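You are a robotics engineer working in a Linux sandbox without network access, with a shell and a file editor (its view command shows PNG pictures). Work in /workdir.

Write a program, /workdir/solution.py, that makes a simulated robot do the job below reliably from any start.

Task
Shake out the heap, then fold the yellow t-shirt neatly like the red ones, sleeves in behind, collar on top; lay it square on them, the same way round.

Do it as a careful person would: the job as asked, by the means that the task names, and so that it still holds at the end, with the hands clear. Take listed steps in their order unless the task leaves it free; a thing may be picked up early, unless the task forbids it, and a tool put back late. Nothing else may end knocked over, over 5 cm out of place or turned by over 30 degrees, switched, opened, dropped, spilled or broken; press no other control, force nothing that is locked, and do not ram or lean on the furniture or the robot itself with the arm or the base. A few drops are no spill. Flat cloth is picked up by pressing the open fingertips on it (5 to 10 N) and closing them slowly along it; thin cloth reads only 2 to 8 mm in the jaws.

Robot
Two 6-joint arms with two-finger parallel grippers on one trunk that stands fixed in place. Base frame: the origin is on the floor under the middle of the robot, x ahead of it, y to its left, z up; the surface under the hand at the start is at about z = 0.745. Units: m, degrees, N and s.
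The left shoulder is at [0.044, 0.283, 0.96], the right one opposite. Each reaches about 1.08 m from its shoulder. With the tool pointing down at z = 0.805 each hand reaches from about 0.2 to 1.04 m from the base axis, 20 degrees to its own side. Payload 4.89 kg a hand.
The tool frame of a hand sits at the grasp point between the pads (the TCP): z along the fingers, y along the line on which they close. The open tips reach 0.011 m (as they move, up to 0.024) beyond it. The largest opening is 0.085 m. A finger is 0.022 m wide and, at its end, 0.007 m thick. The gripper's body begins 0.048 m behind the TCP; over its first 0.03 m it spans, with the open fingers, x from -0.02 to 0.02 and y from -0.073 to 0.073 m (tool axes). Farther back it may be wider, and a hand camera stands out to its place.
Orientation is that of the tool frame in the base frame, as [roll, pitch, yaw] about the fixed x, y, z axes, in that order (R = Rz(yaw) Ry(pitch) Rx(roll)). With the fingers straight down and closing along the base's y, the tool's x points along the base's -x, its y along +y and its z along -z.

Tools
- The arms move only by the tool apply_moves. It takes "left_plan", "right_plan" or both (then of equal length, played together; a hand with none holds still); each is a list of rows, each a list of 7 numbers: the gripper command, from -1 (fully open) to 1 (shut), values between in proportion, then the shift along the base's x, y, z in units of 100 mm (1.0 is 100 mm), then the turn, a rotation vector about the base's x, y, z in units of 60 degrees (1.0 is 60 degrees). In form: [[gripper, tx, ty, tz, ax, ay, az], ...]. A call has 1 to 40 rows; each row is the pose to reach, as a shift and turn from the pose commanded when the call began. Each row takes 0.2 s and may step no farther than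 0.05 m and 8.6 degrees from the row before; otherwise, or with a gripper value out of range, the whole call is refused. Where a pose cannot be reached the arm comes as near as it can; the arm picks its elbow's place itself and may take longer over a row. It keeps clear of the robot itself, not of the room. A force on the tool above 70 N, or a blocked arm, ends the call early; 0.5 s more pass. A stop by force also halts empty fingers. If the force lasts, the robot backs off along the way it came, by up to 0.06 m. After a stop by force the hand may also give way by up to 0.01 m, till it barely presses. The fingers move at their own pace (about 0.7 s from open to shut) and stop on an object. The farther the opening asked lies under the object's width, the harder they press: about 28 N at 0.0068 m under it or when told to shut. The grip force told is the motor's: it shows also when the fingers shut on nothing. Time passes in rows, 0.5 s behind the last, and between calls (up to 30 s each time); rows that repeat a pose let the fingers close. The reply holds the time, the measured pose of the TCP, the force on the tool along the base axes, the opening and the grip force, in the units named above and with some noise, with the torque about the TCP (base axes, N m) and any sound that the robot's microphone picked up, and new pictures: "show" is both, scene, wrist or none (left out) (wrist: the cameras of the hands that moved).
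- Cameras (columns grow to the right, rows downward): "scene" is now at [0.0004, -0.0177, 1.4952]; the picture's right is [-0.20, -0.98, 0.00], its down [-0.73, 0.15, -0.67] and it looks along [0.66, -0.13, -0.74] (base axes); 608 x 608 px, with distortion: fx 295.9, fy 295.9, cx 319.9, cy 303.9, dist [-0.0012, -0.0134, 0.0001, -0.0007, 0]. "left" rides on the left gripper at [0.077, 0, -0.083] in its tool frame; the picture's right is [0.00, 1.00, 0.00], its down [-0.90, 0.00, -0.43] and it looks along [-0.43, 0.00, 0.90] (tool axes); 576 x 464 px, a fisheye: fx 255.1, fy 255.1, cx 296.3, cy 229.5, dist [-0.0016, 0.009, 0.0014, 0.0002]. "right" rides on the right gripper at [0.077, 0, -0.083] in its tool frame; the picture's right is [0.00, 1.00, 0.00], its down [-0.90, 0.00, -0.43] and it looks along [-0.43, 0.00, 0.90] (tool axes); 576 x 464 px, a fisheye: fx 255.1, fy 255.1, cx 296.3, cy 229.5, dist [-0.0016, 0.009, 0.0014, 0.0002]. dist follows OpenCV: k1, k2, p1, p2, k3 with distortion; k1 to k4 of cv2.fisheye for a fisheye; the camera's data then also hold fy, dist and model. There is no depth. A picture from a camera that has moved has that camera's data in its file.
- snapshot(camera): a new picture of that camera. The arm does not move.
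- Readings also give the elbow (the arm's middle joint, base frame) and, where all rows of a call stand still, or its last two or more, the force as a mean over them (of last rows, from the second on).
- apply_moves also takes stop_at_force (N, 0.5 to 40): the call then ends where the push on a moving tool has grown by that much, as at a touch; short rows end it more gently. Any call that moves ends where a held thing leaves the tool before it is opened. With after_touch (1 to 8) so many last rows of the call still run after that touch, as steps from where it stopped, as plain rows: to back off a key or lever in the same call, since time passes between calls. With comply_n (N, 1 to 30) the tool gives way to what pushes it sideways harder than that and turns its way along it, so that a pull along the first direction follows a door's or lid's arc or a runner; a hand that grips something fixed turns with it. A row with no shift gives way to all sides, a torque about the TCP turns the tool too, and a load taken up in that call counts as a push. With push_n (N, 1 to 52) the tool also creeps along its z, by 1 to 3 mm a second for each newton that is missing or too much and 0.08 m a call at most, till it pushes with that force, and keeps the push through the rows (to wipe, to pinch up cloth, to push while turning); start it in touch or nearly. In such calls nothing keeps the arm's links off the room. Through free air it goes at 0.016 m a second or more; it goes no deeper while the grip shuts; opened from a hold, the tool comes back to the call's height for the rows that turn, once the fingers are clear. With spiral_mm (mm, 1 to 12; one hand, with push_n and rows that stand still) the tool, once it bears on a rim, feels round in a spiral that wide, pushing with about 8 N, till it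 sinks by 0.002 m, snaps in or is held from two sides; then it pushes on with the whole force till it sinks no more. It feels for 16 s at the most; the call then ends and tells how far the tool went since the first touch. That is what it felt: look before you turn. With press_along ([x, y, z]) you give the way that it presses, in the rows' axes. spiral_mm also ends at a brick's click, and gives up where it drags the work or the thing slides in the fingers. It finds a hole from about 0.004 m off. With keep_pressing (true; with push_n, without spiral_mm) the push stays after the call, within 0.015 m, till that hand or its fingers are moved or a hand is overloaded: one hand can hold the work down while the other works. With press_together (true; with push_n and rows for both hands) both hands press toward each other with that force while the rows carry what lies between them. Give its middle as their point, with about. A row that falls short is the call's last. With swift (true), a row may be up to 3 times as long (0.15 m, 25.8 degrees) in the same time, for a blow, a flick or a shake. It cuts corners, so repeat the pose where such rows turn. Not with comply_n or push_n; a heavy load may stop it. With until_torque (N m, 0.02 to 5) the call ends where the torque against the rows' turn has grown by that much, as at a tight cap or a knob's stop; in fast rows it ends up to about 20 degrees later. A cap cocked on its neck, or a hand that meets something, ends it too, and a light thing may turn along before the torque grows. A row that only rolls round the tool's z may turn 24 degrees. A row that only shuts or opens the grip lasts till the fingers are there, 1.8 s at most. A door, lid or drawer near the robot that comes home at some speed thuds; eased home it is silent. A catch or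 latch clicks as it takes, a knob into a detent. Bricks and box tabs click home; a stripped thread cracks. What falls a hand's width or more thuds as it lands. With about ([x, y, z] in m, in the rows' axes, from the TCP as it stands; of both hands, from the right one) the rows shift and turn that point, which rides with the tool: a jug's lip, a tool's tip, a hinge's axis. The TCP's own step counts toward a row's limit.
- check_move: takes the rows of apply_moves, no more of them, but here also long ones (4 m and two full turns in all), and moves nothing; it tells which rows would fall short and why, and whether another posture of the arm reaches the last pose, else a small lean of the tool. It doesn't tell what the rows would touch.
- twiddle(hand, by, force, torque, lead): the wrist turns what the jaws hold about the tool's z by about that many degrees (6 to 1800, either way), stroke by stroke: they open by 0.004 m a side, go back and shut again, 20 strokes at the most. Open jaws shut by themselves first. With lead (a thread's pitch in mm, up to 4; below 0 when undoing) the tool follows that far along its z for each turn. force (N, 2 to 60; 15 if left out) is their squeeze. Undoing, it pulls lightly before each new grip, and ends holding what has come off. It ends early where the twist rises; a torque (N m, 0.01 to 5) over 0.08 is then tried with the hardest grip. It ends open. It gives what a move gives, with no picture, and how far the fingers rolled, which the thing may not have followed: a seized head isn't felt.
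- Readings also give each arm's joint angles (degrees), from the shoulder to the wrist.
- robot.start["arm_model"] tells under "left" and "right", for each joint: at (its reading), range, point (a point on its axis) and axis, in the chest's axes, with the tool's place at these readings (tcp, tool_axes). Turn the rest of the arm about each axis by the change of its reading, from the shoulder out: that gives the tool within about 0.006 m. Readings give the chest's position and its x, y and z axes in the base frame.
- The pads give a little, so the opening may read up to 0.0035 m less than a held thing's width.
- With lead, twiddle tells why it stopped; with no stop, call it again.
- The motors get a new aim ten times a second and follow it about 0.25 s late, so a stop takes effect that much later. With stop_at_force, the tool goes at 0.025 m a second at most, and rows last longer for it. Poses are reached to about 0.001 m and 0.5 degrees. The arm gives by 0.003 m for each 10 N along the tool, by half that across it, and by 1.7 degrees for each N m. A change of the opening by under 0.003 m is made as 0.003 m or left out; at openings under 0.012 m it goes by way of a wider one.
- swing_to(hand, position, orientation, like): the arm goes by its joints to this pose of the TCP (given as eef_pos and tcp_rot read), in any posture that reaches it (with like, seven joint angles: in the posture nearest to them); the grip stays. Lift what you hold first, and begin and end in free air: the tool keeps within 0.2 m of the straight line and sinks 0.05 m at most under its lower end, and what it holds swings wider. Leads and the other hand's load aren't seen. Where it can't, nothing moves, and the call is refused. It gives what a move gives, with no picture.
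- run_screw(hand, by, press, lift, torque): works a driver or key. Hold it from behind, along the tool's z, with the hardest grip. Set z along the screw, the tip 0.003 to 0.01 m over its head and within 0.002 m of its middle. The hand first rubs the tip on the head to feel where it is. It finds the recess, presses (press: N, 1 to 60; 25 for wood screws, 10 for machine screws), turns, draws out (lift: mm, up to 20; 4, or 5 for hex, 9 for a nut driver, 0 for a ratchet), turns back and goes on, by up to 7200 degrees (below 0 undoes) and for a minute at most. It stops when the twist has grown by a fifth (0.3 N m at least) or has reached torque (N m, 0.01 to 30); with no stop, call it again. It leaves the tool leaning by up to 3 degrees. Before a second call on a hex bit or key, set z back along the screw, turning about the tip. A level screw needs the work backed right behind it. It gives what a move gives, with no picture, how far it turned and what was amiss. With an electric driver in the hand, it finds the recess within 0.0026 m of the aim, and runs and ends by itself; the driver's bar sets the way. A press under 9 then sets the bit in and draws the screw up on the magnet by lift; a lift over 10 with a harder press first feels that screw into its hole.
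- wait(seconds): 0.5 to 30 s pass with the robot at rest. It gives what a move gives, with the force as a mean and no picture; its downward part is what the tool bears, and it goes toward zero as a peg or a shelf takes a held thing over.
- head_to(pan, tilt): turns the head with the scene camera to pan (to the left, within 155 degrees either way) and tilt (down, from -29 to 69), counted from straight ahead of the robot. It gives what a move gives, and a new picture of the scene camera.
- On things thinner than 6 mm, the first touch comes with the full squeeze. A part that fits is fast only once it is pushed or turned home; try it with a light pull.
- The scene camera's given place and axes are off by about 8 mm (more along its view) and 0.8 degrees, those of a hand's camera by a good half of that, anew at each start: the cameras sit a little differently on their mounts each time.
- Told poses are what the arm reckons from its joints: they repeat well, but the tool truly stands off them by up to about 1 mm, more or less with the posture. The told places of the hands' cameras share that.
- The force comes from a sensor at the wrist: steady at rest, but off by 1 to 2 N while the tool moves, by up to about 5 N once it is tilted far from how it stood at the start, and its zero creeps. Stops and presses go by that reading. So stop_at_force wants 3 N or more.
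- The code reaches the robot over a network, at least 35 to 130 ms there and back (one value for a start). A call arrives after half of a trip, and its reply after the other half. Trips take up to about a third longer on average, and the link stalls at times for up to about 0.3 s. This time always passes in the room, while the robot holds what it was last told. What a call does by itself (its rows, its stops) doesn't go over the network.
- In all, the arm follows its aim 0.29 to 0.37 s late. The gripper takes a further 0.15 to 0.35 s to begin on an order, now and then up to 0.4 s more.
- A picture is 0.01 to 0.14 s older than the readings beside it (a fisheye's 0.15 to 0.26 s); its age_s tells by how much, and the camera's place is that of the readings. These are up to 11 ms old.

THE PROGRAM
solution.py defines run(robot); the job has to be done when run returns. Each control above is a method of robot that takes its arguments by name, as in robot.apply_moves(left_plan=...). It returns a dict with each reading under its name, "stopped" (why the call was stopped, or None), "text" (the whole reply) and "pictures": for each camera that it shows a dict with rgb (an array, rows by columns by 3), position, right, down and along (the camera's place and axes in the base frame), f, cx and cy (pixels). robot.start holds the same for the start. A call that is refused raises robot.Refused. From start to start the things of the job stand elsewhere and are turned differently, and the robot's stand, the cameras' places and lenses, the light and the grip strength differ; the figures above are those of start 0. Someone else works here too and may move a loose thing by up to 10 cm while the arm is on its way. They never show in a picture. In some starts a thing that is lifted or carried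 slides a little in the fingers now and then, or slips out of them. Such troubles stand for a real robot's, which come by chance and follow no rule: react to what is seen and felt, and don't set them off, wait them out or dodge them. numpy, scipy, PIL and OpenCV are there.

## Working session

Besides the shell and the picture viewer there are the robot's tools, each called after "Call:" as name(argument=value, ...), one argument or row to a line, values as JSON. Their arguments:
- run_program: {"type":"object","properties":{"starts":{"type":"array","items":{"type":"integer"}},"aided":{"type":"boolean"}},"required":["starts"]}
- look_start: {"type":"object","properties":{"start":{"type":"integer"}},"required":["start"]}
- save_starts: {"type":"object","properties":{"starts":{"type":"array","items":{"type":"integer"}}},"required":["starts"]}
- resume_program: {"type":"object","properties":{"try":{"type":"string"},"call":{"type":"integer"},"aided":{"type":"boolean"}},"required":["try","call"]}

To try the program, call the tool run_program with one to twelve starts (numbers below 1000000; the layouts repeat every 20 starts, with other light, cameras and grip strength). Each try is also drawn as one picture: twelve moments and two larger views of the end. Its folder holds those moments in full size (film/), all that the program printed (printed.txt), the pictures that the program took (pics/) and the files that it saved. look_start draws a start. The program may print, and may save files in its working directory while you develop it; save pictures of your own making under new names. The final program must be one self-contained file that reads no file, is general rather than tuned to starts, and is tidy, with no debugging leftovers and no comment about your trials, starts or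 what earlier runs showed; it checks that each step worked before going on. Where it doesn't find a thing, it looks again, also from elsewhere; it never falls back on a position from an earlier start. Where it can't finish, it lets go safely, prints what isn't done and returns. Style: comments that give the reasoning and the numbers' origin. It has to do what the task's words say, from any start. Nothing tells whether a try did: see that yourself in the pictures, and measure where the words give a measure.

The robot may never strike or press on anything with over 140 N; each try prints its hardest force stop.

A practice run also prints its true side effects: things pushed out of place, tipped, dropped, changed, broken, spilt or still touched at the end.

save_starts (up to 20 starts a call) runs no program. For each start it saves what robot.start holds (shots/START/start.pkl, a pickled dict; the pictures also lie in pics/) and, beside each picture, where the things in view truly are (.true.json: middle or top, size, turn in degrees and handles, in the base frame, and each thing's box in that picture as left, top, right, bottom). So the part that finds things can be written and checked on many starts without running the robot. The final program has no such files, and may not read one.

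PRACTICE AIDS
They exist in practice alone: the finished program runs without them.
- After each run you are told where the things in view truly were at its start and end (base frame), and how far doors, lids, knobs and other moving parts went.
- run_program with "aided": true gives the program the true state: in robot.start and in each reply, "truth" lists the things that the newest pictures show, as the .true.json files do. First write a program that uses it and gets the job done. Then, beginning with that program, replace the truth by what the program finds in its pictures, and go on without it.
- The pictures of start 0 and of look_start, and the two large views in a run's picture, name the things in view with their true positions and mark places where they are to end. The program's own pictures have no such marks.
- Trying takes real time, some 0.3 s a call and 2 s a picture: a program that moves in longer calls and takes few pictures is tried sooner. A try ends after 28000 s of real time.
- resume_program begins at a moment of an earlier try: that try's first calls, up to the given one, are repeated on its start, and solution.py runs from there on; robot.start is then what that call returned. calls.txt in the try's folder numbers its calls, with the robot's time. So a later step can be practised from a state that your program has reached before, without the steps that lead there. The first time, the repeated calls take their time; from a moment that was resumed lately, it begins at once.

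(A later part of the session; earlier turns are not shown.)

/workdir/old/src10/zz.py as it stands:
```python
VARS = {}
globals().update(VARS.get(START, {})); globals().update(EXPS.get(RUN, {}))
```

```bash
cd /workdir && cat build.sh && wc -l src/*.py && cat src/zz.py && cat src/a_base.py
```

```text
cd /workdir
cat src/a_base.py src/b_see.py src/c_kin.py src/d_move.py src/e_pinch.py src/f_job.py > /tmp/all.py
grep -v '#dbg$' /tmp/all.py > final.py
cat /tmp/all.py src/x_dbg.py src/y_var.py src/z_exp.py src/zz.py > lib.py
python3 -c "import lib, final" && if [ "$1" = final ]; then cp final.py solution.py; elif [ "$1" = dev ]; then cp lib.py solution.py; fi
  118 src/a_base.py
  304 src/b_see.py
  135 src/c_kin.py
  145 src/d_move.py
  136 src/e_pinch.py
  761 src/f_job.py
   61 src/x_dbg.py
    2 src/y_var.py
   23 src/z_exp.py
   20 src/zz.py
 1705 total
def reds(job, tag):
    job.look(job.pile.o, PILE_TOP, job.table.u)
    note("REDS", tag, "want", job.pile.o, [(t["centre"], t["yaw"], t["tilt"]) for t in job.hands.reply.get("truth") or [] if "red" in t["name"]])


def run(robot):
    job = Job(robot); job.step = "survey"; job.survey()
    reds(job, "start"); home = job.pile.o.copy()
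    way = turned(job.pile.left, np.clip(angle(job.pile.left, unit(ARM_BASE["left"][:2] - home)), -0.35, 0.35) * (START < 100))
    to = home + {16: 0.11, 18: 0.13, 9: 0.26, 15: 0.22, 17: 0.2}.get(START % 20, 0.11) * way
    try:
        steps, strain = job.push_steps(to, 5); note("REDS var", float(strain))
        if strain > 4: return
        job.home = home; job.push_pile(to, steps)
        reds(job, "fetched")
        job.pile = job.look_at_pile(job.pile.o)
        job.return_pile(); job.pile.o = home
        reds(job, "returned")
    except Setback as e:
        note("SETBACK", e)
"""Shake out the yellow t-shirt, fold it like the red ones and lay it on their pile.

1. One hand lifts the heap by a tip and shakes it; the other takes the end that trails.
   Spread and shaken between them, the shirt shows its hem.
2. Hung by the hem's corners and shaken again, it is laid out face down, hem away from the robot.
3. Both sides, with the sleeves, are folded in; then the collar end is folded over onto the hem.
   That leaves the print and the collar on top and the sleeves inside.
4. Both hands take the packet by the corners of its fold and drape it on the pile. Where the left
   arm cannot reach that far, it is laid as near as can be and the right hand swings or tows it
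   home. Last, that hand pats it flat and looks whether it lies square.

After each step a hand's camera looks from above. A step that has not worked raises Setback: the
hands put the cloth down, and the step is repeated from the state in which the shirt is then seen.
If the shirt lies so that this cannot help, it is shaken out anew.

Units are metres, newtons and, where the name or comment says so, degrees.
"""
import contextlib
import itertools

import cv2
import numpy as np
from scipy import ndimage as ndi
from scipy.spatial.transform import Rotation as Rot

HANDS = ("left", "right")
Z = np.array([0.0, 0.0, 1.0])

TOP = 0.745                # the table's top, as given in the task
PILE_TOP = TOP + 0.041     # two folded shirts of about 0.02 m each

# The child's shirt as it lies flat, measured in the pictures; heights count from the hem.
WIDTH, LENGTH = 0.35, 0.49
SLEEVE_AT = 0.38           # the middle of a sleeve
SLEEVE_END = 0.215         # how far it reaches from the shirt's middle; its last 0.05 m curl under
SHOULDER_AT = 0.465        # the shoulder seam where the side folds cross it


class Setback(Exception):
    """A step has not come out as it should, and is worth repeating."""


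class Spoilt(Setback):
    """The shirt lies so that it has to be shaken out anew."""


def unit(v):
    v = np.asarray(v, float)
    return v / (np.linalg.norm(v) + 1e-12)


def dist(a, b):
    return float(np.linalg.norm(np.asarray(a, float) - b))


def side(d):
    """The level direction d, turned a quarter to the left."""
    return np.array([-d[1], d[0]])


def heading(a):
    return np.array([np.cos(a), np.sin(a)])


def angle(a, b):
    return np.arctan2(side(a) @ b, a @ b)


def turned(d, a):
    return d * np.cos(a) + side(d) * np.sin(a)


def at(p, z):
    return np.array([p[0], p[1], z])


class Frame:
    """Axes on a shirt: `up` points to the collar, x counts to the left of that and y along it."""

    def __init__(self, origin, up, size=None):
        self.o, self.up, self.size = np.asarray(origin, float), unit(up), size

    @property
    def left(self):
        return side(self.up)

    def at(self, x, y):
        return self.o + x * self.left + y * self.up

    def corners(self):
        return np.array([self.at(*(self.size / 2 * signs)) for signs in ((1, 1), (1, -1), (-1, -1), (-1, 1))])

    def xy(self, points):
        return np.stack([(points - self.o) @ self.left, (points - self.o) @ self.up], -1)

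    def toward(self, p):
        """Which axis leads most nearly to p (0 for x, 1 for y), in what direction, and how far."""
        way = self.xy(p)
        axis = np.argmax(abs(way))
        return axis, (self.left, self.up)[axis] * np.sign(way[axis]), abs(way[axis])


class Table:
    """Axes on the table: from its front left corner, u counts to the back and v to the right."""

    def __init__(self, corner, yaw):
        self.o, self.yaw = np.asarray(corner, float), yaw
        self.u = heading(yaw)
        self.v = -side(self.u)

    def at(self, u, v):
        return self.o + u * self.u + v * self.v

    def uv(self, points):
        d = np.asarray(points)[..., :2] - self.o
        return np.stack([d @ self.u, d @ self.v], -1)
```

```bash
cd /workdir && sed -n 1,380p src/f_job.py
```

```text
# --------------------------------------------------------------------------------------- the job

# Where the side folds lie from the shirt's middle: half a red shirt's width (0.106 m), plus the
# 0.008 m that a closing pinch draws the cloth outward. The shoulders are folded narrower, since
# they widen by about 0.02 m while the packet hangs from the hands.
FOLD_AT_HEM, FOLD_AT_SLEEVE = 0.113, 0.099
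SLIDE = 0.003              # the second fold shifts the shirt more than the first, and so takes in more
BULGE = 0.008              # a side that one hand folds, an end at a time, bulges that far above the hem
SHORT_OF_HEM = 0.022       # the shoulders' pinches end so far short of the hem; the collar makes that up
ROUNDING = (0.008, 0.014)  # its rounded edges show the pile so much smaller than a red shirt is
SLANTS = (0, 10, 20, 30)   # degrees; a packet that hangs more aslant than this creases
CLIMB = 0.055              # how much higher a packet is towed when it has to climb the pile's side
MOST_SETBACKS, MOST_SECONDS = 15, 1500     # the work gives up after six times its usual length
FORCE = None  #dbg


class Job:
    """The steps of the work. Each first looks whether the shirt is as that step needs it."""

    def __init__(self, robot):
        self.robot, self.hands = robot, Hands(robot)
        self.table = self.pile = self.sheet = None
        self.place = None              # where the shirt was last seen or left
        self.home = None               # where the pile belongs, while it has been slid away from there
        self.bias = np.zeros(2)        # by how much the right hand's camera misplaces things
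        self.last_look = (None, None, None)
        self.repeats = 0               # how often the present step has met with a setback

    def opening(self, usual):
        """A pinch takes more cloth when its step is being repeated."""
        return usual + 0.005 * self.repeats

    # ---- looking

    def spot(self, colour, cams=()):
        """The rough place of the yellow or the red cloth, and the pictures; the head turns till it shows."""
        turns = (self.hands.picture("scene", self.robot.head_to(pan=pan, tilt=45)) for pan in (-15, -50, 25, -85))
        for cam in itertools.chain(cams, turns):
            view = View(cam, [0.65, -0.15], 0.8, 0.004, TOP + 0.03)
            cloth = view.garment(getattr(view, colour))
            if view.area(cloth) > 0.008:           # a third of the heap
                return view.xy[cloth].mean(0), cam
        raise Setback(f"no {colour} shirt is in view")

    def parked(self, hand):
        return Goal(at(self.table.at(0.15, -0.12 if hand == "left" else 0.6), 1.07), -self.table.v, OPEN)

    def vantage(self, hand, p, height, across):
        """The goal from which a hand looks down on p; aslant, where it cannot be right above it."""
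        away = unit(p - ARM_BASE[hand][:2])
        for back in (0, 0.04, 0.08, 0.12, 0.16):
            goal = Goal(at(p - back * away, TOP + height), across, OPEN, np.degrees(np.arctan2(back, height)) * away, give=15)
            if dist(self.hands.weigh([{hand: goal}])[0][0][hand].lean, goal.lean) < 5:
                break
        return goal

    def look(self, centre, z, across=None):
        """A view from the right hand, high enough to show the whole shirt between and before the fingers."""
        reply, place, cam = self.last_look
        if reply is not self.hands.reply or across is not None or dist(place, centre) > 0.04:
            across = -self.table.v if across is None else across
            above = self.vantage("right", centre - 0.03 * side(across), 0.375, across)
            self.hands.go(self.hands.rising(HANDS, PILE_TOP + 0.1) + [{"left": self.parked("left"), "right": above}], show="wrist")
            cam = self.hands.picture("right")
            cam["position"] = cam["position"] - at(self.bias, 0)
            self.last_look = self.hands.reply, centre, cam
        return View(cam, centre, 0.42, 0.002, z, self.table.u)

    def look_at_shirt(self, z=TOP + 0.003):
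        for _ in range(4):
            view = self.look(self.place, z)
            cut_off = grown(view.shirt, 2) & ~view.seen
            if view.area(view.shirt) < 0.005:
                self.place = self.spot("yellow")[0]
            elif cut_off.any():
                self.place = self.place + 0.05 * unit(view.xy[cut_off].mean(0) - self.place)
            elif dist(view.xy[view.shirt].mean(0), self.place) > 0.08:
                self.place = view.xy[view.shirt].mean(0)
            else:
                dbg_view(self.step, view, None); dbg_truth(self.hands, self.step)  #dbg
                return view
        raise Setback("the yellow shirt is not to be seen from above")

    def look_at_pile(self, place, across=None):
        for _ in range(3):
            view = self.look(place, PILE_TOP - 0.006, across)      # the height of its rounded edges
            red = view.garment(view.red)
            pile = find_folded(view, red)
            if pile and dist(pile.o, place) < 0.06:
                dbg_view("pile", view, red); note("pile", pile.o, pile.up, pile.size, pile.print_at)  #dbg
                close = View(view.cam, pile.o, 0.14, 0.002, PILE_TOP - 0.006, pile.up)
                pile.shape = close.garment(close.red)
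                return pile
            place = view.xy[red].mean(0) if red.any() else self.spot("red")[0]
        raise Setback("the pile of red shirts is not to be made out")

    def look_after_pile(self):
        """Follows the pile, which the yellow shirt may cover by now."""
        view = self.look(self.pile.o, PILE_TOP + 0.015)
        self.pile.o, self.pile.up = track_pile(view.cam, PILE_TOP - 0.006, self.pile)
        dbg_view("stack", view, None, lines=[self.pile.corners()]); dbg_truth(self.hands, "stack"); note("tracked", self.pile.o, self.pile.up)  #dbg
        return view

    def survey(self):
        cams = [self.hands.picture(name, self.robot.start) for name in ("scene", "right", "left")]
        self.place, cam = self.spot("yellow", cams)
        self.table = self.hands.table = find_table(cams + [cam] * all(cam is not c for c in cams), self.place)
        if self.table is None:
            raise Setback("the table is not to be made out")
        note("table", self.table.o, np.degrees(self.table.yaw))  #dbg
        # The camera's error turns with the hand. So the pile truly lies halfway between where two
        # opposite views show it, and their difference gives the error in the usual view.
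        self.bias = np.zeros(2)
        one = self.look_at_pile(self.spot("red", cams)[0], self.table.u)
        other = self.look_at_pile(one.o, -self.table.u)
        self.pile = one
        if dist(one.o, other.o) < 0.04:                            # else the pile has been moved meanwhile
            self.bias, self.pile.o = side(one.o - other.o) / 2, (one.o + other.o) / 2
        # From right above its corner the table is seen more exactly; but the views have to agree.
        close = find_table([self.look(self.table.at(0.12, 0.2), TOP).cam], self.place)
        if close and dist(close.o, self.table.o) < 0.04 and abs(close.yaw - self.table.yaw) < np.radians(4):
            self.table = self.hands.table = close
        note("table", self.table.o, np.degrees(self.table.yaw), "bias", self.bias, "pile", self.pile.o)  #dbg

    def surface(self, p):
        return PILE_TOP if (abs(self.pile.xy(p)) < self.pile.size / 2).all() else TOP

    def site(self, u, aside=0.0):
        """A point on the middle line of the table's free end.

        That line keeps the sleeves (0.1 m from the front) between the table's edge and the pile;
        where it can't, one hangs over the edge. Toward the back it veers to the left if the hem's
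        corner would else lie too far for the left arm.
        """
        free = self.table.uv(self.pile.corners())[:, 1].min()
        beyond = dist(self.table.at(LENGTH, 0.23 - WIDTH / 2), ARM_BASE["left"][:2]) - REACH
        at_sleeves = np.clip(free - 0.24, 0.19, 0.23)
        at_hem = np.clip(0.23 - beyond, 0.19, at_sleeves)
        return self.table.at(u, at_sleeves + (at_hem - at_sleeves) * (u - 0.1) / (LENGTH - 0.1) + aside)

    # ---- shaking out

    def shake_out(self):
        """Lifts and spreads the shirt till its hem shows."""
        self.return_pile()                         # when starting over, the room is needed
        view = self.look_at_shirt(TOP + 0.02)
        packet = find_folded(view, view.shirt)
        if packet and packet.fill > 0.85 and abs(packet.size - self.pile.size).max() < 0.06:
            # A pinch at its edge would keep a folded shirt folded; one on top takes the shoulder alone.
            shoulder = packet.at(*(packet.size / 2 - [0.035, 0.05]))
            self.unfold(view, [Grasp(shoulder, packet.up, 0.04, z=self.surface(shoulder) + 0.008)])
        else:
            self.unfold(view, self.tip_grasps(view, find_tips(view)))
        for _ in range(4):
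            view = self.look_at_shirt()
            if find_hem(view):
                return
            self.unfold(view, self.tip_grasps(view, [self.far_corner(view, 1)] + find_tips(view)))

    def far_corner(self, view, k):
        """Of the corners that lie farthest back, the left (-1) or the right (1) one: (end, way out).

        They hung lowest when the shirt was spread. As a rule that is a sleeve, the best thing to take.
        """
        cloth, out = view.xy[view.shirt], unit(self.table.u + 0.5 * k * self.table.v)
        back = cloth @ self.table.u
        return end_of(cloth[back > back.max() - 0.06], out), out

    def tip_grasps(self, view, tips):
        """The fingers need the table under them, and must keep off the other garments."""
        grasps, others = [], opened(view.green | view.red, 2)
        for end, out in tips:
            for inset in (0.018, 0.035, 0.05):
                p = end - inset * out
                if self.table.uv(p).min() > 0.015 and not others[np.linalg.norm(view.xy - p, axis=-1) < 0.035].any():
                    grasps.append(Grasp(p, side(out), 0.05, tip=(out, inset, 0.025), z=self.surface(p) + 0.002))
                    break
        return grasps

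    def unfold(self, view, grasps):
        hands, table = self.hands, self.table
        middle = view.xy[np.unravel_index(ndi.distance_transform_edt(view.shirt).argmax(), view.shirt.shape)]
        if not grasps:                             # no tip lies free on the table
            grasps = [Grasp(middle, table.v, 0.06, z=self.surface(middle) + 0.005)]
        grasp = hands.choose([{"right": grasps[self.repeats % len(grasps)]}])[0]["right"]
        hands.pinch({"right": grasp})
        self.place = self.site(0.25)

        def right_hand(p, height):
            return {"right": Goal(at(p, TOP + height), grasp.across)}

        # By a sleeve the shirt hangs 0.55 m long. Drawn to the right as it is lowered, it trails its other end.
        hands.go([right_hand(grasp.p, 0.15), right_hand(middle, 0.33), right_hand(self.site(0.25, -0.05), 0.57)])
        hands.shake(["right"], -0.08 * table.u)
        for height in (0.28, 0.18, 0.08):          # a shirt that is still folded hangs shorter
            hands.go([right_hand(self.site(0.25, v), z) for v, z in ((-0.1, 0.55), (-0.12, height + 0.25), (0.22, height))])
            view = self.look_from_left(self.site(0.25, -0.15), 0.185, table.u, 0.27)
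            if (table.uv(view.xy[view.shirt])[:, 1] < table.uv(self.site(0, 0.1 if height < 0.1 else -0.02))[1]).sum() > 30:
                break
            hands.go([{"left": self.parked("left")}])
        else:
            raise Setback("the shirt's free end is not in view")
        end = end_of(view.xy[view.shirt], -table.v, 0.008)
        hands.pinch(hands.choose([{"left": Grasp(end + 0.014 * table.v, table.u, self.opening(0.036), tip=(-table.v, 0.014, 0.008))}])[0])
        self.spread()
        hands.release(["left"])
        view = self.look_from_left(self.site(0.25, -0.11), 0.285, -table.v, 0.42)
        # Held by a sleeve and the hem's opposite corner, the shirt lets its other sleeve hang near the
        # hand that has the hem. If that is the left one, it changes over, and then both have a sleeve.
        if not find_hem(view) and (end_of(view.xy[view.shirt], table.u) - self.place) @ table.v < 0:
            end, out = self.far_corner(view, -1)
            hands.pinch(hands.choose([{"left": Grasp(end - 0.02 * out, side(out), 0.045, tip=(out, 0.02, 0.02))}])[0])
            self.spread()
        hands.release(sorted(hands.holding))

    def look_from_left(self, p, height, across, half):
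        """A view from the left hand, while the right one holds the shirt."""
        self.hands.go(self.hands.rising(["left"], TOP + 0.11) + [{"left": self.vantage("left", p, height, across)}], show="wrist")
        view = View(self.hands.picture("left"), p + 0.07 * self.table.v, half, 0.002, TOP + 0.004)
        dbg_view("left", view, view.shirt); dbg_truth(self.hands, "left")  #dbg
        return view

    def spread(self):
        """Stretches the shirt between the hands, shakes it, and lays it out toward the robot."""
        hands, table = self.hands, self.table
        across = {h: hands.now(h).across for h in HANDS}

        def held(u, height, gap):
            return abreast(self.site(u, -0.01), table.v, gap, TOP + height, across)

        gap = min(dist(hands.now("left").p, hands.now("right").p) - 0.03, 0.44)
        hands.go([held(0.27, 0.2, gap), held(0.28, 0.44, gap)])        # by both sleeves it hangs 0.41 m long
        gap = hands.tauten(0.52)                   # the span of the sleeves
        note("gap", gap)  #dbg
        hands.shake(HANDS, -0.1 * table.u)
        # The hem comes down 0.4 m from the front edge, or nearer if the left hand could not take it there.
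        nearer = np.clip(dist(self.site(0.4, -0.12), ARM_BASE["left"][:2]) - REACH + 0.015, 0, 0.05)
        last = held(0.11 - nearer, 0.032, min(gap, 0.48))
        last["right"].p[2] = PILE_TOP + 0.02       # it may end over the pile's edge
        hands.go([held(0.4 - nearer, 0.42, gap), held(0.38 - nearer, 0.36, gap), held(0.16 - nearer, 0.11, gap), last])

    # ---- laying flat

    def lay_flat(self):
        """Lays the shirt out by its hem; should it come face up, it is turned by its left sleeve."""
        for _ in range(3):
            view = self.look_at_shirt()
            hem = find_hem(view)
            if not hem:
                raise Spoilt("the hem does not show")
            self.lay_by_hem(view, *hem)
            view = self.look_at_shirt()
            if view.area(view.blue & view.shirt) < 0.001:
                return self.check_flat(view)
            cloth = view.xy[view.shirt]
            sleeve = cloth[self.table.uv(cloth)[:, 0] < self.table.uv(self.place)[0] - 0.05]
            self.unfold(view, self.tip_grasps(view, [(end_of(sleeve, -self.table.v), -self.table.v)]))
        raise Spoilt("the shirt keeps coming face up")

    def lay_steps(self, grasps, inward, hem_u):
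        table, line = self.table, grasps["right"].p - grasps["left"].p
        gap, hang = np.linalg.norm(line) - 0.015, LENGTH - 0.015       # the pinches gather some cloth
        laid = side(unit(self.site(0) - self.site(LENGTH)))

        def held(u, height):
            return abreast(self.site(u), laid, gap, TOP + height, {h: turned(g.across, angle(line, laid)) for h, g in grasps.items()})

        lift = abreast(grasps["left"].p + line / 2 + 0.02 * inward, unit(line), gap, TOP + 0.08, {h: g.across for h, g in grasps.items()})
        # The collar touches down near the table's front edge, but not nearer to the robot than the
        # arms can hold it; then the hands sink by as much as they advance.
        near = max(hem_u - hang, (0.24 - self.site(0)[0]) / table.u[0])
        return [lift, held(0.25, 0.28), held(0.22, hang + 0.06), held(near, hang + 0.03), held(near, hang),
                held(hem_u - 0.035, 0.037), held(hem_u, 0.007)]

    def lay_by_hem(self, view, a, b, inward):
        hands, table = self.hands, self.table
        if (b - a) @ table.v < 0:
            a, b = b, a
        line, opening = unit(b - a), self.opening(0.035)
        inset = opening / 2 - 0.003                # the outer finger stands on the cloth's very edge
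        corners = {h: Grasp(corner - inset * out + 0.012 * inward, line, opening, [(out, inset), (-inward, 0.012)])
                   for h, corner, out in (("left", a, -line), ("right", b, line))}
        # The hem goes as far back as the arms and the green heap behind it allow.
        green = table.uv(view.xy[opened(view.green, 3)])
        room = green[abs(green[:, 1] - table.uv(self.site(0))[1]) < WIDTH / 2 + 0.02, 0].min(initial=1.0)
        for hem_u in np.arange(np.clip(room - 0.03, 0.44, 0.49), 0.39, -0.015):
            grasps = hands.choose([corners], lambda grasps: self.lay_steps(grasps, inward, hem_u))[0]
            if hands.weigh(self.lay_steps(grasps, inward, hem_u)[-1:])[1] < 0.8:
                break
        note("  lay", room, hem_u)  #dbg
        hands.pinch(grasps)
        self.place = self.site(hem_u + 0.012 - LENGTH / 2)
        steps = self.lay_steps(grasps, inward, hem_u)
        hands.go(steps[:3])
        hands.shake(HANDS, -0.1 * table.u)
        hands.go(steps[3:])
        hands.lay_down({"left": at(-0.03 * table.v, -0.002), "right": at(0.03 * table.v, -0.002)}, 0.025)

    def check_flat(self, view):
        hem = find_hem(view)
        if not hem or hem[2] @ self.table.u > -0.9:
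            raise Setback("the shirt has not come down flat")
        self.sheet = fit_sheet(view, Frame((hem[0] + hem[1]) / 2, hem[2]), 0.24)
        note("flat", self.sheet.o, self.sheet.up, self.sheet.size, view.area(view.shirt))  #dbg
        if (abs(self.sheet.size[0] - WIDTH) > 0.03 or not self.at_full_length(self.sheet)
                or view.area(view.shirt) < 0.92 * self.sheet.size.prod()):
            raise Setback("the shirt has not come down flat")
        self.sheet = toward_neck(view, self.sheet)
        # Such a sleeve can still be folded in, only less well; so it is worth one more laying at the most.
        if self.table.uv(self.sheet.at(-SLEEVE_END, SLEEVE_AT))[1] < -0.05 and not self.repeats:
            raise Setback("a sleeve hangs far over the table's edge")

    def at_full_length(self, sheet):
        """What hangs over the table's front edge does not show from above."""
        return min(LENGTH, self.table.uv(sheet.o)[0]) - 0.03 < sheet.size[1] < LENGTH + 0.03

    # ---- folding

    def fold_left_side(self):
        """Where the right side lies too far for the left arm, this fold first draws the shirt leftward."""
        room = min(self.table.uv(self.sheet.at(-FOLD_AT_HEM, y))[1] for y in (0, SHOULDER_AT)) - 0.01
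        for pull in np.linspace(0, max(room, 0), 5):
            drawn = Frame(self.sheet.at(-pull, 0), self.sheet.up)
            spots = [Grasp(drawn.at(x - 0.015, y), drawn.left, 0.035) for x, y in ((WIDTH / 2, 0.02), (SLEEVE_END, SLEEVE_AT))]
            if self.hands.choose(either_hand(spots), lambda grasps: self.side_steps(drawn, 1, grasps))[1] < 1:
                break
        note("  pull", pull)  #dbg
        origin, hem = self.sheet.o, (self.sheet.at(0, 0.04), self.sheet.left)
        before = meet(find_side(self.look_at_shirt(), self.sheet, 1, 0.24), hem)
        view = self.fold_side(-1, pull)
        # The fold shifts and turns the shirt a little, as the collar and the side still open show.
        after = meet(find_side(view, self.sheet, 1, 0.24), hem)
        note("refit", (after - before) @ self.sheet.left + pull)  #dbg
        self.sheet = toward_neck(view, Frame(origin + after - before, self.sheet.up))

    def fold_right_side(self):
        self.fold_side(1)

    def side_grasps(self, view, k):
        """Grasps for what still lies beyond the fold line, at the hem and at the sleeve."""
        grasps, out, opening = [], k * self.sheet.left, self.opening(0.035)
        inset = opening / 2 - 0.003
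        x, y = (self.sheet.xy(view.outline(view.shirt)) * [k, 1]).T
        hem_at = np.median(y[(x > 0.07) & (y < 0.03)].tolist() or [0]) + 0.02
        for height, line in ((hem_at, FOLD_AT_HEM), (SLEEVE_AT, FOLD_AT_SLEEVE)):
            far = x[abs(y - height) < 0.008].max(initial=0)
            note("  side", k, height, far)  #dbg
            # A sleeve that hangs over the table's edge is taken where it still lies on the top.
            short = max(0, 0.008 - self.table.uv(self.sheet.at(k * far, height))[1])
            if far > line + 0.032:
                grasps.append(Grasp(self.sheet.at(k * (far - short - inset), height), out, opening, [] if short else [(out, inset)]))
        return grasps

    def fold_side(self, k, pull=0.0):
        """Folds a side in at the hem and at the sleeve: with both hands at once, if they can."""
        hands, out = self.hands, k * self.sheet.left

        def then(grasps):
            return self.side_steps(self.sheet, k, grasps, pull * (len(grasps) == 2))

        for _ in range(5):
            view = self.look_at_shirt()
            spots, strain = self.side_grasps(view, k), np.inf
            if not spots:
                return view
            if len(spots) == 2:
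                grasps, strain = hands.choose(either_hand(spots), then)
            if strain > TOO_STRAINED:
                grasps = hands.choose([{h: spots[0]} for h in HANDS], then)[0]
                hands.go([{h: self.parked(h) for h in HANDS if h not in grasps}])
            hands.pinch(grasps)
            hands.go(then(grasps), step=0.03)
            if len(grasps) == 2:
                self.sheet.o, self.place, pull = self.sheet.o + pull * out, self.place + pull * out, 0.0
            # Only the hem is stroked flat; on the thick sleeve the fingers would drag the collar along.
            hands.lay_down({h: at(-0.04 * out, -0.002) if self.sheet.xy(g.p)[1] < LENGTH / 2 else at(-0.01 * out, 0.003)
                            for h, g in grasps.items()}, 0.02)
        raise Spoilt("a side does not stay folded")

    def side_steps(self, sheet, k, grasps, pull=0.0):
```

```bash
cd /workdir && sed -n 380,800p src/f_job.py
```

```text
    def side_steps(self, sheet, k, grasps, pull=0.0):
        """Outward by `pull`, then half a circle about the fold line, flattened by a fifth so that
        the cloth stays slack. The hem's corner ends 0.006 m farther up, so that it cannot peep out."""
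        steps = [{} for _ in range(7)]
        for h, g in grasps.items():
            x, y = sheet.xy(g.p)
            line, up = (FOLD_AT_SLEEVE, 0) if y > LENGTH / 2 else (FOLD_AT_HEM - BULGE * (len(grasps) == 1), 0.006)
            line += k * SLIDE
            radius = max(k * x - g.opening / 2 * abs(g.across @ sheet.left) - line, 0.012)
            for step, t in zip(steps, np.arange(7) / 6):
                out = line + radius * np.cos(np.pi * t) + 0.006 * t if t else k * x
                height = max(0.008, 0.002 + 0.012 * t + 0.8 * radius * np.sin(np.pi * t))
                step[h] = Goal(at(sheet.at(k * (pull + out), y + t * up), TOP + height), g.across)
        return steps if pull else steps[1:]

    def look_at_strip(self):
        view = self.look_at_shirt()
        strip = fit_sheet(view, self.sheet, LENGTH - 0.07)
        x, y = strip.xy(view.outline(view.shirt)).T
        widths = np.array([np.ptp(x[abs(y - height) < 0.01]) for height in np.linspace(0.025, strip.size[1] - 0.06, 8)])
        note("strip", strip.o, strip.up, strip.size, widths, abs(x).max())  #dbg
        # Only what no packet could come of is given up here; the packet itself is checked closely.
        if abs(widths - 0.2).max() > 0.045 or not self.at_full_length(strip):
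            raise Spoilt("the sides are not folded in straight")
        self.sheet = strip
        return view

    def fold_in_half(self):
        hands = self.hands
        view = self.look_at_strip()
        room = min(self.table.uv(self.sheet.at(x, SHOULDER_AT))[0] for x in (-0.09, 0.09))
        if room < 0.01:                            # the outer fingers need the table under them
            self.tug(0.03 - room)
            view = self.look_at_strip()
        # The outer finger stands on the cloth with its whole thickness, or the side flap could slip under it.
        strip, opening = self.sheet, self.opening(0.04)
        shoulders = corner_grasps(strip, view.outline(view.shirt), 1, opening, opening / 2 + 0.007, TOP + 0.001)
        grasps = hands.choose(either_hand(shoulders), lambda grasps: self.half_steps(grasps, 0.07)[3:])[0]
        hands.pinch(grasps)
        # Fingers that have to lean far to reach the hem would scoop the shoulder up as they leave.
        for pull in (0, 0.035, 0.07, 0.105):
            steps = self.half_steps(grasps, pull)
            keys, strain, _ = hands.weigh(steps)
            if strain < 1 and max(np.linalg.norm(goal.lean) for goal in keys[-1].values()) < 26:
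                break
        note("  pull", pull, strain, [g.lean for g in keys[-1].values()])  #dbg
        self.place = strip.at(0, pull + LENGTH / 4)
        hands.go(steps[:6], step=0.035, show="wrist")
        shift = self.hem_offset(strip, pull, np.mean([strip.xy(g.p)[0] for g in grasps.values()]))
        for step, h in itertools.product(steps[6:], HANDS):
            step[h].p[:2] += shift
        hands.go(steps[6:], step=0.03)
        hands.lay_down({h: at(-0.04 * strip.up, 0) for h in HANDS}, 0.022)

    def hem_offset(self, strip, y, x):
        """How far the middle of the hem lies from where it is expected, as both hands now see it."""
        beyond, aside = [], []
        for k, h in zip((-1, 1), HANDS):
            cam = self.hands.picture(h)
            hems = [find_edge(cam, strip.at(k * off, y), -strip.up, 0.06) for off in (0.015, 0.045, 0.075)]
            beyond += [far for far, bare in hems if bare]
            far, bare = find_edge(cam, strip.at(k * strip.size[0] / 2, y + 0.06), k * strip.left, 0.04)
            aside.append(k * far if bare else 0)
            dbg_aim(cam, strip.at(k * 0.07, y + 0.05), TOP, name="hem"); note("  hem", [(f and round(f, 3), bool(b)) for f, b in hems], far, bare, x)  #dbg
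        return (np.mean(aside) - x) * strip.left - np.median(beyond or [0]) * strip.up

    def tug(self, far):
        """Draws the folded strip back by the middle of its hem."""
        back = -self.sheet.up
        grasps = self.hands.choose([{"right": Grasp(self.sheet.at(0, 0.015), back, 0.036, [(back, 0.015)])}])[0]
        self.hands.pinch(grasps)
        self.hands.go([{"right": self.hands.moved("right", at(t * far * back, z))} for t, z in ((0.2, 0.012), (1, 0.007))], step=0.02)
        self.hands.lay_down({"right": at(0.03 * back, 0)}, 0.025)
        self.sheet.o = self.sheet.o + far * back
        self.place = self.place + far * back

    def half_steps(self, grasps, pull):
        """The shoulders go up, over, and down on the hem. Where that lies too far for the arms,
        they first go back and higher, which draws the whole strip nearer by `pull`; its sag
        swallows another 0.4 of that."""
        steps = [{} for _ in range(8)]
        for h, g in grasps.items():
            x, y = self.sheet.xy(g.p)
            start, end = y - g.opening / 2 + 1.4 * pull, g.opening + SHORT_OF_HEM + pull
            radius = (start - end) / 2
            for step, a in zip(steps, np.radians([20, 45, 70, 90, 110, 135, 160, 180])):
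                along = end + radius * (1 + np.cos(a))
                over = max(0, along - y - 0.4 * pull)
                height = 0.004 + 0.016 * a / np.pi + 0.7 * radius * np.sin(a) + 1.2 * over
                step[h] = Goal(at(self.sheet.at(x, along - over), TOP + height), g.across)
        return steps

    # ---- stacking

    def check_packet(self, view, slack):
        """The folded shirt, if it is like the red ones; `slack` allows for its lying askew or draped."""
        packet = find_folded(view, view.shirt)
        if packet is None:
            raise Spoilt("the shirt is no packet with the print on top")
        note("packet", packet.o, np.degrees(angle(self.pile.up, packet.up)), packet.size, "out", packet.sticks_out, "fill", packet.fill, "print", packet.print_at)  #dbg
        if (abs(packet.size - self.pile.size - ROUNDING).max() > 0.025 + slack or packet.sticks_out > 0.015 + slack
                or packet.fill < 0.925 - 2 * slack or abs(packet.print_at - self.pile.print_at).max() > 0.03 + slack):
            raise Spoilt("the shirt is not folded neatly")
        return packet

    def fetch_pile(self):
        """Slides the pile into the left arm's reach, or as near to that as there is room.

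        It goes sideways, within 20 degrees, or the fingers would slip along it. It keeps 0.025 m
        off the other garments, and no corner passes the table's edge by more than 0.04 m.
        """
        def beyond(p):
            return dist(p, ARM_BASE["left"][:2]) - REACH

        view = self.look_at_shirt(TOP + 0.012)
        self.check_packet(view, 0.003)
        pile = self.pile = self.look_at_pile(self.pile.o)
        cloth, places = view.xy[view.shirt | opened(view.green, 3)], []
        for turn in np.radians(np.arange(-20, 21, 5)):
            place = Frame(pile.o, pile.up, pile.size + ROUNDING)
            while (beyond(pile.o) > 0.05 and beyond(place.o) > -0.02 and self.table.uv(place.corners()).min() > -0.035
                   and not (abs(place.xy(cloth)) < place.size / 2 + 0.03).all(1).any()):
                place.o = place.o + 0.005 * turned(pile.left, turn)
            places.append(place.o)
        rated = [(max(beyond(to), -0.02) + 0.1 * dist(to, pile.o), to, *self.push_steps(to, 5)) for to in places if dist(to, pile.o) > 0.02]
        if rated:
            _, to, steps, strain = min(rated, key=lambda rating: rating[0] + 0.05 * rating[3])
            if strain < TOO_STRAINED:
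                self.home = pile.o if self.home is None else self.home
                self.push_pile(to, steps)

    def return_pile(self):
        """Slides the pile back. Leaning by 25 degrees, the fingers pass under a packet that overhangs it."""
        for _ in range(3 * (self.home is not None)):
            self.look_after_pile()
            if dist(self.pile.o, self.home) < 0.025:       # half of what the task allows
                self.home = None
                return
            steps, strain = self.push_steps(self.home, 25)
            if strain < TOO_STRAINED:
                self.push_pile(self.home, steps)
        if self.home is not None:
            raise Setback("the pile is not back in its place")

    def push_steps(self, to, wish):
        """How a hand best pushes the pile to that place, leaning toward it by about `wish` degrees; and the strain.

        The open fingers stand on both sides of the line through its middle, so that it cannot turn.
        They skim the table by 0.002 m, or they would ride up on the lower shirt. Along its side the
        pile follows them by only two thirds.
        """
        pile, rated = self.pile, []
        axis, inward, far = pile.toward(to)
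        aside = np.clip((to - pile.o) @ side(inward), -0.4 * far, 0.4 * far) * side(inward)
        touch = pile.o - (inward + aside / far) * (pile.size[axis] / 2 + 0.005)
        end = touch + far * inward + 1.5 * aside
        path = ((touch - 0.035 * inward, 0.075), (touch - 0.035 * inward, 0), (touch, 0), (end, 0),
                (end - 0.035 * inward, 0.005), (end - 0.045 * inward, 0.075))
        for hand, k, lean in itertools.product(HANDS, (1, -1), (25, 12, 0, -12, -25, -35)):
            if lean < 0 and k < 0:                 # the hand's camera would hang down on the pile
                continue
            # Wide open, the tips end 0.0125 m short of their goal; they are 0.022 m wide.
            low = TOP + 0.002 + heading(np.radians(abs(lean))) @ [-0.0125, 0.011]
            steps, strain, cost = self.hands.weigh([{hand: Goal(at(p, low + z), k * side(inward), OPEN, lean * inward, level=True, give=1)}
                                                    for p, z in path])
            rated.append((strain + cost + abs(lean - wish) / 40, steps, strain))
        return min(rated, key=lambda rating: rating[0])[1:]

    def push_pile(self, to, steps):
        hands = self.hands
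        note("  slide", list(steps[0]), to - self.pile.o, float(hands.weigh(steps)[1]), next(iter(steps[0].values())).lean, dbg_terms(hands, steps))  #dbg
        hands.go(hands.rising(HANDS, PILE_TOP + 0.1) + [{h: steps[0].get(h) or self.parked(h) for h in HANDS}])
        hands.run(steps[1:2], step=0.03)
        self.pile.o = to
        hands.run(steps[2:], step=0.015)

    def carry(self):
        hands = self.hands
        view = self.look_at_shirt(TOP + 0.012)
        if dist(self.place, self.pile.o) < 0.2:
            return
        packet = self.check_packet(view, 0.003)
        self.pile = self.look_at_pile(self.pile.o)
        opening = self.opening(0.04)
        corners = dict(zip(HANDS, corner_grasps(packet, view.outline(view.shirt), -1, opening, opening / 2 - 0.003, TOP + 0.002)))
        landing, slant = self.landing(packet, corners["left"])
        note("  landing", self.pile.xy(landing.o), np.degrees(angle(self.pile.up, landing.up)), "slant", np.degrees(slant))  #dbg
        if dist(landing.o, packet.o) < 0.06:
            return

        def then(grasps):
            return self.peel_steps(packet, grasps) + self.drape_steps(packet, landing, slant, grasps)

        grasps = hands.choose([corners], then)[0]
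        hands.pinch(grasps)
        # Where the right hand has to lean too, the packet comes down aside: by 0.0006 m a degree, as the fingers point.
        lean = hands.weigh(then(grasps)[-1:])[0][0]["right"].lean @ landing.left
        landing.o = landing.o - 0.0006 * min(lean, 0) * landing.left
        note("  lean", float(lean))  #dbg
        steps = then(grasps)
        hands.go(steps[:4], step=0.035)
        self.place = landing.o
        hands.go(steps[4:], step=0.025)
        swing = angle(landing.up, self.pile.up)
        if swing > 0.01:
            hands.lay_down({"left": at(-0.03 * landing.up, 0.012)}, 0.025)
            home = Frame(self.pile.at(-0.09 * swing, 0), self.pile.up)     # the cloth lags by that much
            hands.go(self.drape_steps(packet, home, 0, {"right": grasps["right"]})[-1:], step=0.015)
        hands.lay_down({h: at(-0.03 * self.pile.up, 0.012) for h in HANDS if h in hands.holding}, 0.025)

    def peel_steps(self, packet, grasps):
        """The packet is peeled up by its fold till it hangs higher than the pile."""
        hang = packet.size[1] - grasps["left"].opening + 0.008
        return [{h: Goal(at(g.p + along * packet.up, z), g.across, None, g.lean) for h, g in grasps.items()}
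                for along, z in ((0.02, TOP + 0.07), (0.1, TOP + hang - 0.03), (0.15, PILE_TOP + hang + 0.02))]

    def drape_steps(self, packet, landing, slant, grasps):
        """The hanging packet touches down at the landing's far edge, and is laid toward the near one.

        With a slant it hangs tilted by that angle, touches down with its far left corner, and is
        laid obliquely. The left hand then need not reach as far as the place of that corner. The
        packet skids leftward as it comes down so, by 0.02 m at 30 degrees, which the aim allows for.
        """
        steps, ahead = [{} for _ in range(5)], turned(landing.up, slant)
        top = max(self.surface(landing.at(x, 0)) for x in (-0.09, 0.09)) + 0.014
        for h, g in grasps.items():
            x, hang = packet.xy(g.p)[0], packet.size[1] - g.opening + 0.008
            end = landing.at(x, g.opening - 0.012 - self.pile.size[1] / 2)
            run = self.pile.size[1] - g.opening + 0.022
            scale = np.cos(slant) + np.sin(slant) * (packet.size[0] / 2 - x) / hang
            path = ((run, hang + 0.006, 1), (run - 0.005, hang - 0.019, 1), (run - 0.06, hang - 0.074, 0.8), (0.04, 0.051, 0.3), (0, 0, 0))
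            for step, (along, height, share) in zip(steps, path):
                turn = angle(packet.up, landing.up) + share * slant
                p = end + scale * along * ahead - (0.01 + 0.029 * share) * slant * landing.left
                step[h] = Goal(at(p, top + scale * height), turned(g.across, turn), None,
                               turned(g.lean, turn) - np.degrees(share * slant) * side(ahead))
        return steps

    def landing(self, packet, left):
        """The place nearest to the pile on which the left hand can drape the packet, and the slant.

        The end with the fold may come down to the left, for the right hand to swing it home: drawn
        by that hand's corner, the packet turns about a point 0.2 m ahead of it. A packet that has
        to be towed lies to the pile's left: well up on it, or so far off that a hand fits in between.
        """
        pile = self.pile
        nearer, pivot = unit(ARM_BASE["left"][:2] - pile.o), pile.at(-0.09, 0.1)
        leftward = turned(pile.left, np.clip(angle(pile.left, nearer), -0.25, 0.25))
        swung = [Frame(pivot + turned(pile.o - pivot, -swing) + short * nearer, turned(pile.up, -swing))
                 for short in (0, 0.01) for swing in np.radians([0, 4, 8, 12, 16])]
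        for place in swung + [Frame(pile.o + short * leftward, pile.up) for short in np.r_[0.02:0.155:0.01, 0.27:0.4:0.015]]:
            rated = []
            for slant, turn in itertools.product(np.radians(SLANTS), (0, np.pi)):
                strain, cost = self.hands.weigh(self.drape_steps(packet, place, slant, {"left": left.turned(turn)})[::2])[1:]
                if strain < 1:
                    rated.append((cost + 0.6 * slant, slant))
            if rated:
                return place, min(rated)[1]
        raise Setback("both hands cannot come near the pile")

    def look_at_stack(self, slack):
        """The packet, and how far its corners lie from the pile's."""
        view = self.look_after_pile()
        if view.area(view.shirt) > 0.02 and dist(view.xy[view.shirt].mean(0), self.pile.o) > 0.2:
            self.place = view.xy[view.shirt].mean(0)
            view = self.look_at_shirt(TOP + 0.012)
        packet = self.check_packet(view, slack)
        self.place = packet.o
        off = abs(self.pile.xy(packet.corners()) - self.pile.xy(self.pile.corners())).max()
        note("  off", off, self.pile.xy(packet.o))  #dbg
        return packet, off

    def square_up(self):
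        """Tows the packet till its edges lie on the pile's."""
        for _ in range(4):
            packet, off = self.look_at_stack(0.03)
            # The task allows 0.025 m. A tow ruffles the packet, and can only mend a shift of the whole.
            if off < 0.023 or abs(self.pile.xy(packet.o)).max() < 0.012:
                return
            self.tow(packet)

    def pat_flat(self):
        """Pats down the sleeves inside the packet, and the four corners that were pinched."""
        hands = self.hands
        spots = [self.pile.at(x, y) for x, y in ((0.065, -0.08), (-0.065, -0.08), (-0.045, 0.02), (0, 0.02),
                                                 (0.045, 0.02), (0.065, 0.08), (-0.065, 0.08))]
        across = hands.choose([{"right": Grasp(self.pile.o, self.pile.up, 0.035, z=PILE_TOP)}])[0]["right"].across
        rise = []
        for spot in spots:
            pat = Grasp(spot, across, 0.035, z=PILE_TOP)
            hands.go(rise + [{"right": pat.goal(z)} for z in (0.06, 0.03)])
            hands.run([{"right": hands.moved("right", -0.028 * Z)}], stop_at_force=10)
            rise = [{"right": pat.goal(0.06)}]
        if self.look_at_stack(0.003)[1] > 0.027:
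            raise Spoilt("the shirt does not lie square on the pile")

    def tow(self, packet):
        """Draws the packet along one of its axes by the middle of the edge that leads."""
        hands, pile = self.hands, self.pile
        axis, out, far = packet.toward(pile.o)
        opening, inset = 0.05, 0.013               # the outer finger comes down 0.01 m beyond the edge
        turn, arm = angle(packet.up, pile.up), packet.size[axis] / 2 - inset
        drift = np.clip((pile.o - packet.o) @ side(out), -0.3 * far, 0.3 * far)
        # The packet turns as the line of pull misses its centre of weight, which the sleeves put
        # 0.005 m toward the collar; 0.0088 m2 is its radius of gyration, squared.
        aside = np.clip((drift * arm - 0.0088 * turn) / far, -0.03, 0.03) + 0.005 * packet.up @ side(out)
        hitch = arm * out + aside * side(out)
        # Leaned and shoved inward, the outer finger reaches lower and gets under all the layers.
        z = self.surface(packet.o + hitch + (inset + 0.012) * out) - 0.001
        for lean in (25, 12, 0):
            grasps, strain = hands.choose([{"right": Grasp(packet.o + hitch, out, opening, [(out, inset)], z=z, lean=-lean * out)}])
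            if strain < 1:
                break
        grasp = grasps["right"]
        hands.pinch(grasps, 5.0, at(-0.012 * out, 0), 0.0045 - 0.0005 * axis)     # the upper half alone reads 0.0035 m
        note("  hitch", hands.reply["right_gripper_width"])  #dbg
        far += max(0, pile.size[axis] - packet.size[axis]) / 2 - 0.012     # a draped packet is yet to lie flat
        climbs = z < TOP
        far += 0.008 * climbs                                              # climbing, it takes the top shirt a little along
        shift = far * out + drift * side(out) + turned(hitch, turn) - hitch
        note("  tow", packet.xy(pile.o), np.degrees(turn), drift, aside, shift)  #dbg

        def towed(t, height):
            return {"right": Goal(at(grasp.p + t * shift, PILE_TOP + height), turned(grasp.across, t * turn), None, grasp.lean, give=20)}

        # Lifted higher, the corners would droop and crease it; lower, it would drag the red shirt along.
        hands.go([towed(0, 0.022), towed(0.2, 0.03 + CLIMB * climbs), towed(0.6, 0.03 + CLIMB * climbs), towed(1, 0.022)], step=0.015)
        hands.lay_down({"right": at(0.02 * turned(out, turn), 0.008)}, 0.045)

    # ---- the whole

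    def put_down(self):
        """Lowers what the hands still hold: in place if it is low, else on the free end of the table."""
        hands, held = self.hands, sorted(self.hands.holding)
        middle = np.mean([hands.now(h).p for h in held], 0)
        stations = [at(middle, min(middle[2], self.surface(middle[:2]) + 0.04))]
        if middle[2] > TOP + 0.2:
            for h in set(HANDS) - set(held):
                hands.go(hands.rising([h], TOP + 0.15) + [{h: self.parked(h)}])
            self.place = self.site(0.25)
            stations = [at(self.site(0.33), max(middle[2], TOP + 0.35)), at(self.site(0.15), TOP + 0.06)]
        hands.go([{h: hands.moved(h, p - middle) for h in held} for p in stations])

    def let_go(self):
        hands = self.hands
        moves = [self.put_down] * bool(hands.holding) + [
            lambda: hands.release(HANDS, 0.04),
            lambda: hands.shift({h: max(0, PILE_TOP + 0.12 - hands.now(h).p[2]) * Z for h in HANDS})]
        for move in moves:
            try:
                move()
            except Setback as setback:
                print("While letting go:", setback)

    def work(self):
        steps = [self.survey, self.shake_out, self.lay_flat, self.fold_left_side, self.fold_right_side,
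                 self.fold_in_half, self.fetch_pile, self.carry, self.square_up, self.return_pile, self.pat_flat]
        done = 0
        done = [step.__name__ for step in steps].index(getattr(self, "resume_at", "survey"))  #dbg
        for _ in range(MOST_SETBACKS):
            try:
                for step in steps[done:]:
                    self.step = step.__name__; note("STEP", self.step, self.hands.reply["clock"]); dbg_state(self)  #dbg
                    step()
                    dbg_force(self)  #dbg
                    done, self.repeats = done + 1, 0
                print("The yellow shirt lies folded on the pile.")
                return
            except (Setback, ValueError) as setback:       # numpy's error where an outline lacks a part
                print(f"Setback in {steps[done].__name__}: {setback}")
                note("SETBACK", self.step, repr(setback))  #dbg
                self.let_go()
                self.repeats += 1
                if isinstance(setback, Spoilt) or self.repeats > 3:
                    done, self.repeats = min(done, 1), 0
            if self.hands.reply["clock"] > MOST_SECONDS:
                break
        print("Not done:", ", ".join(step.__name__ for step in steps[done:]))


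def run(robot):
    Job(robot).work()
```

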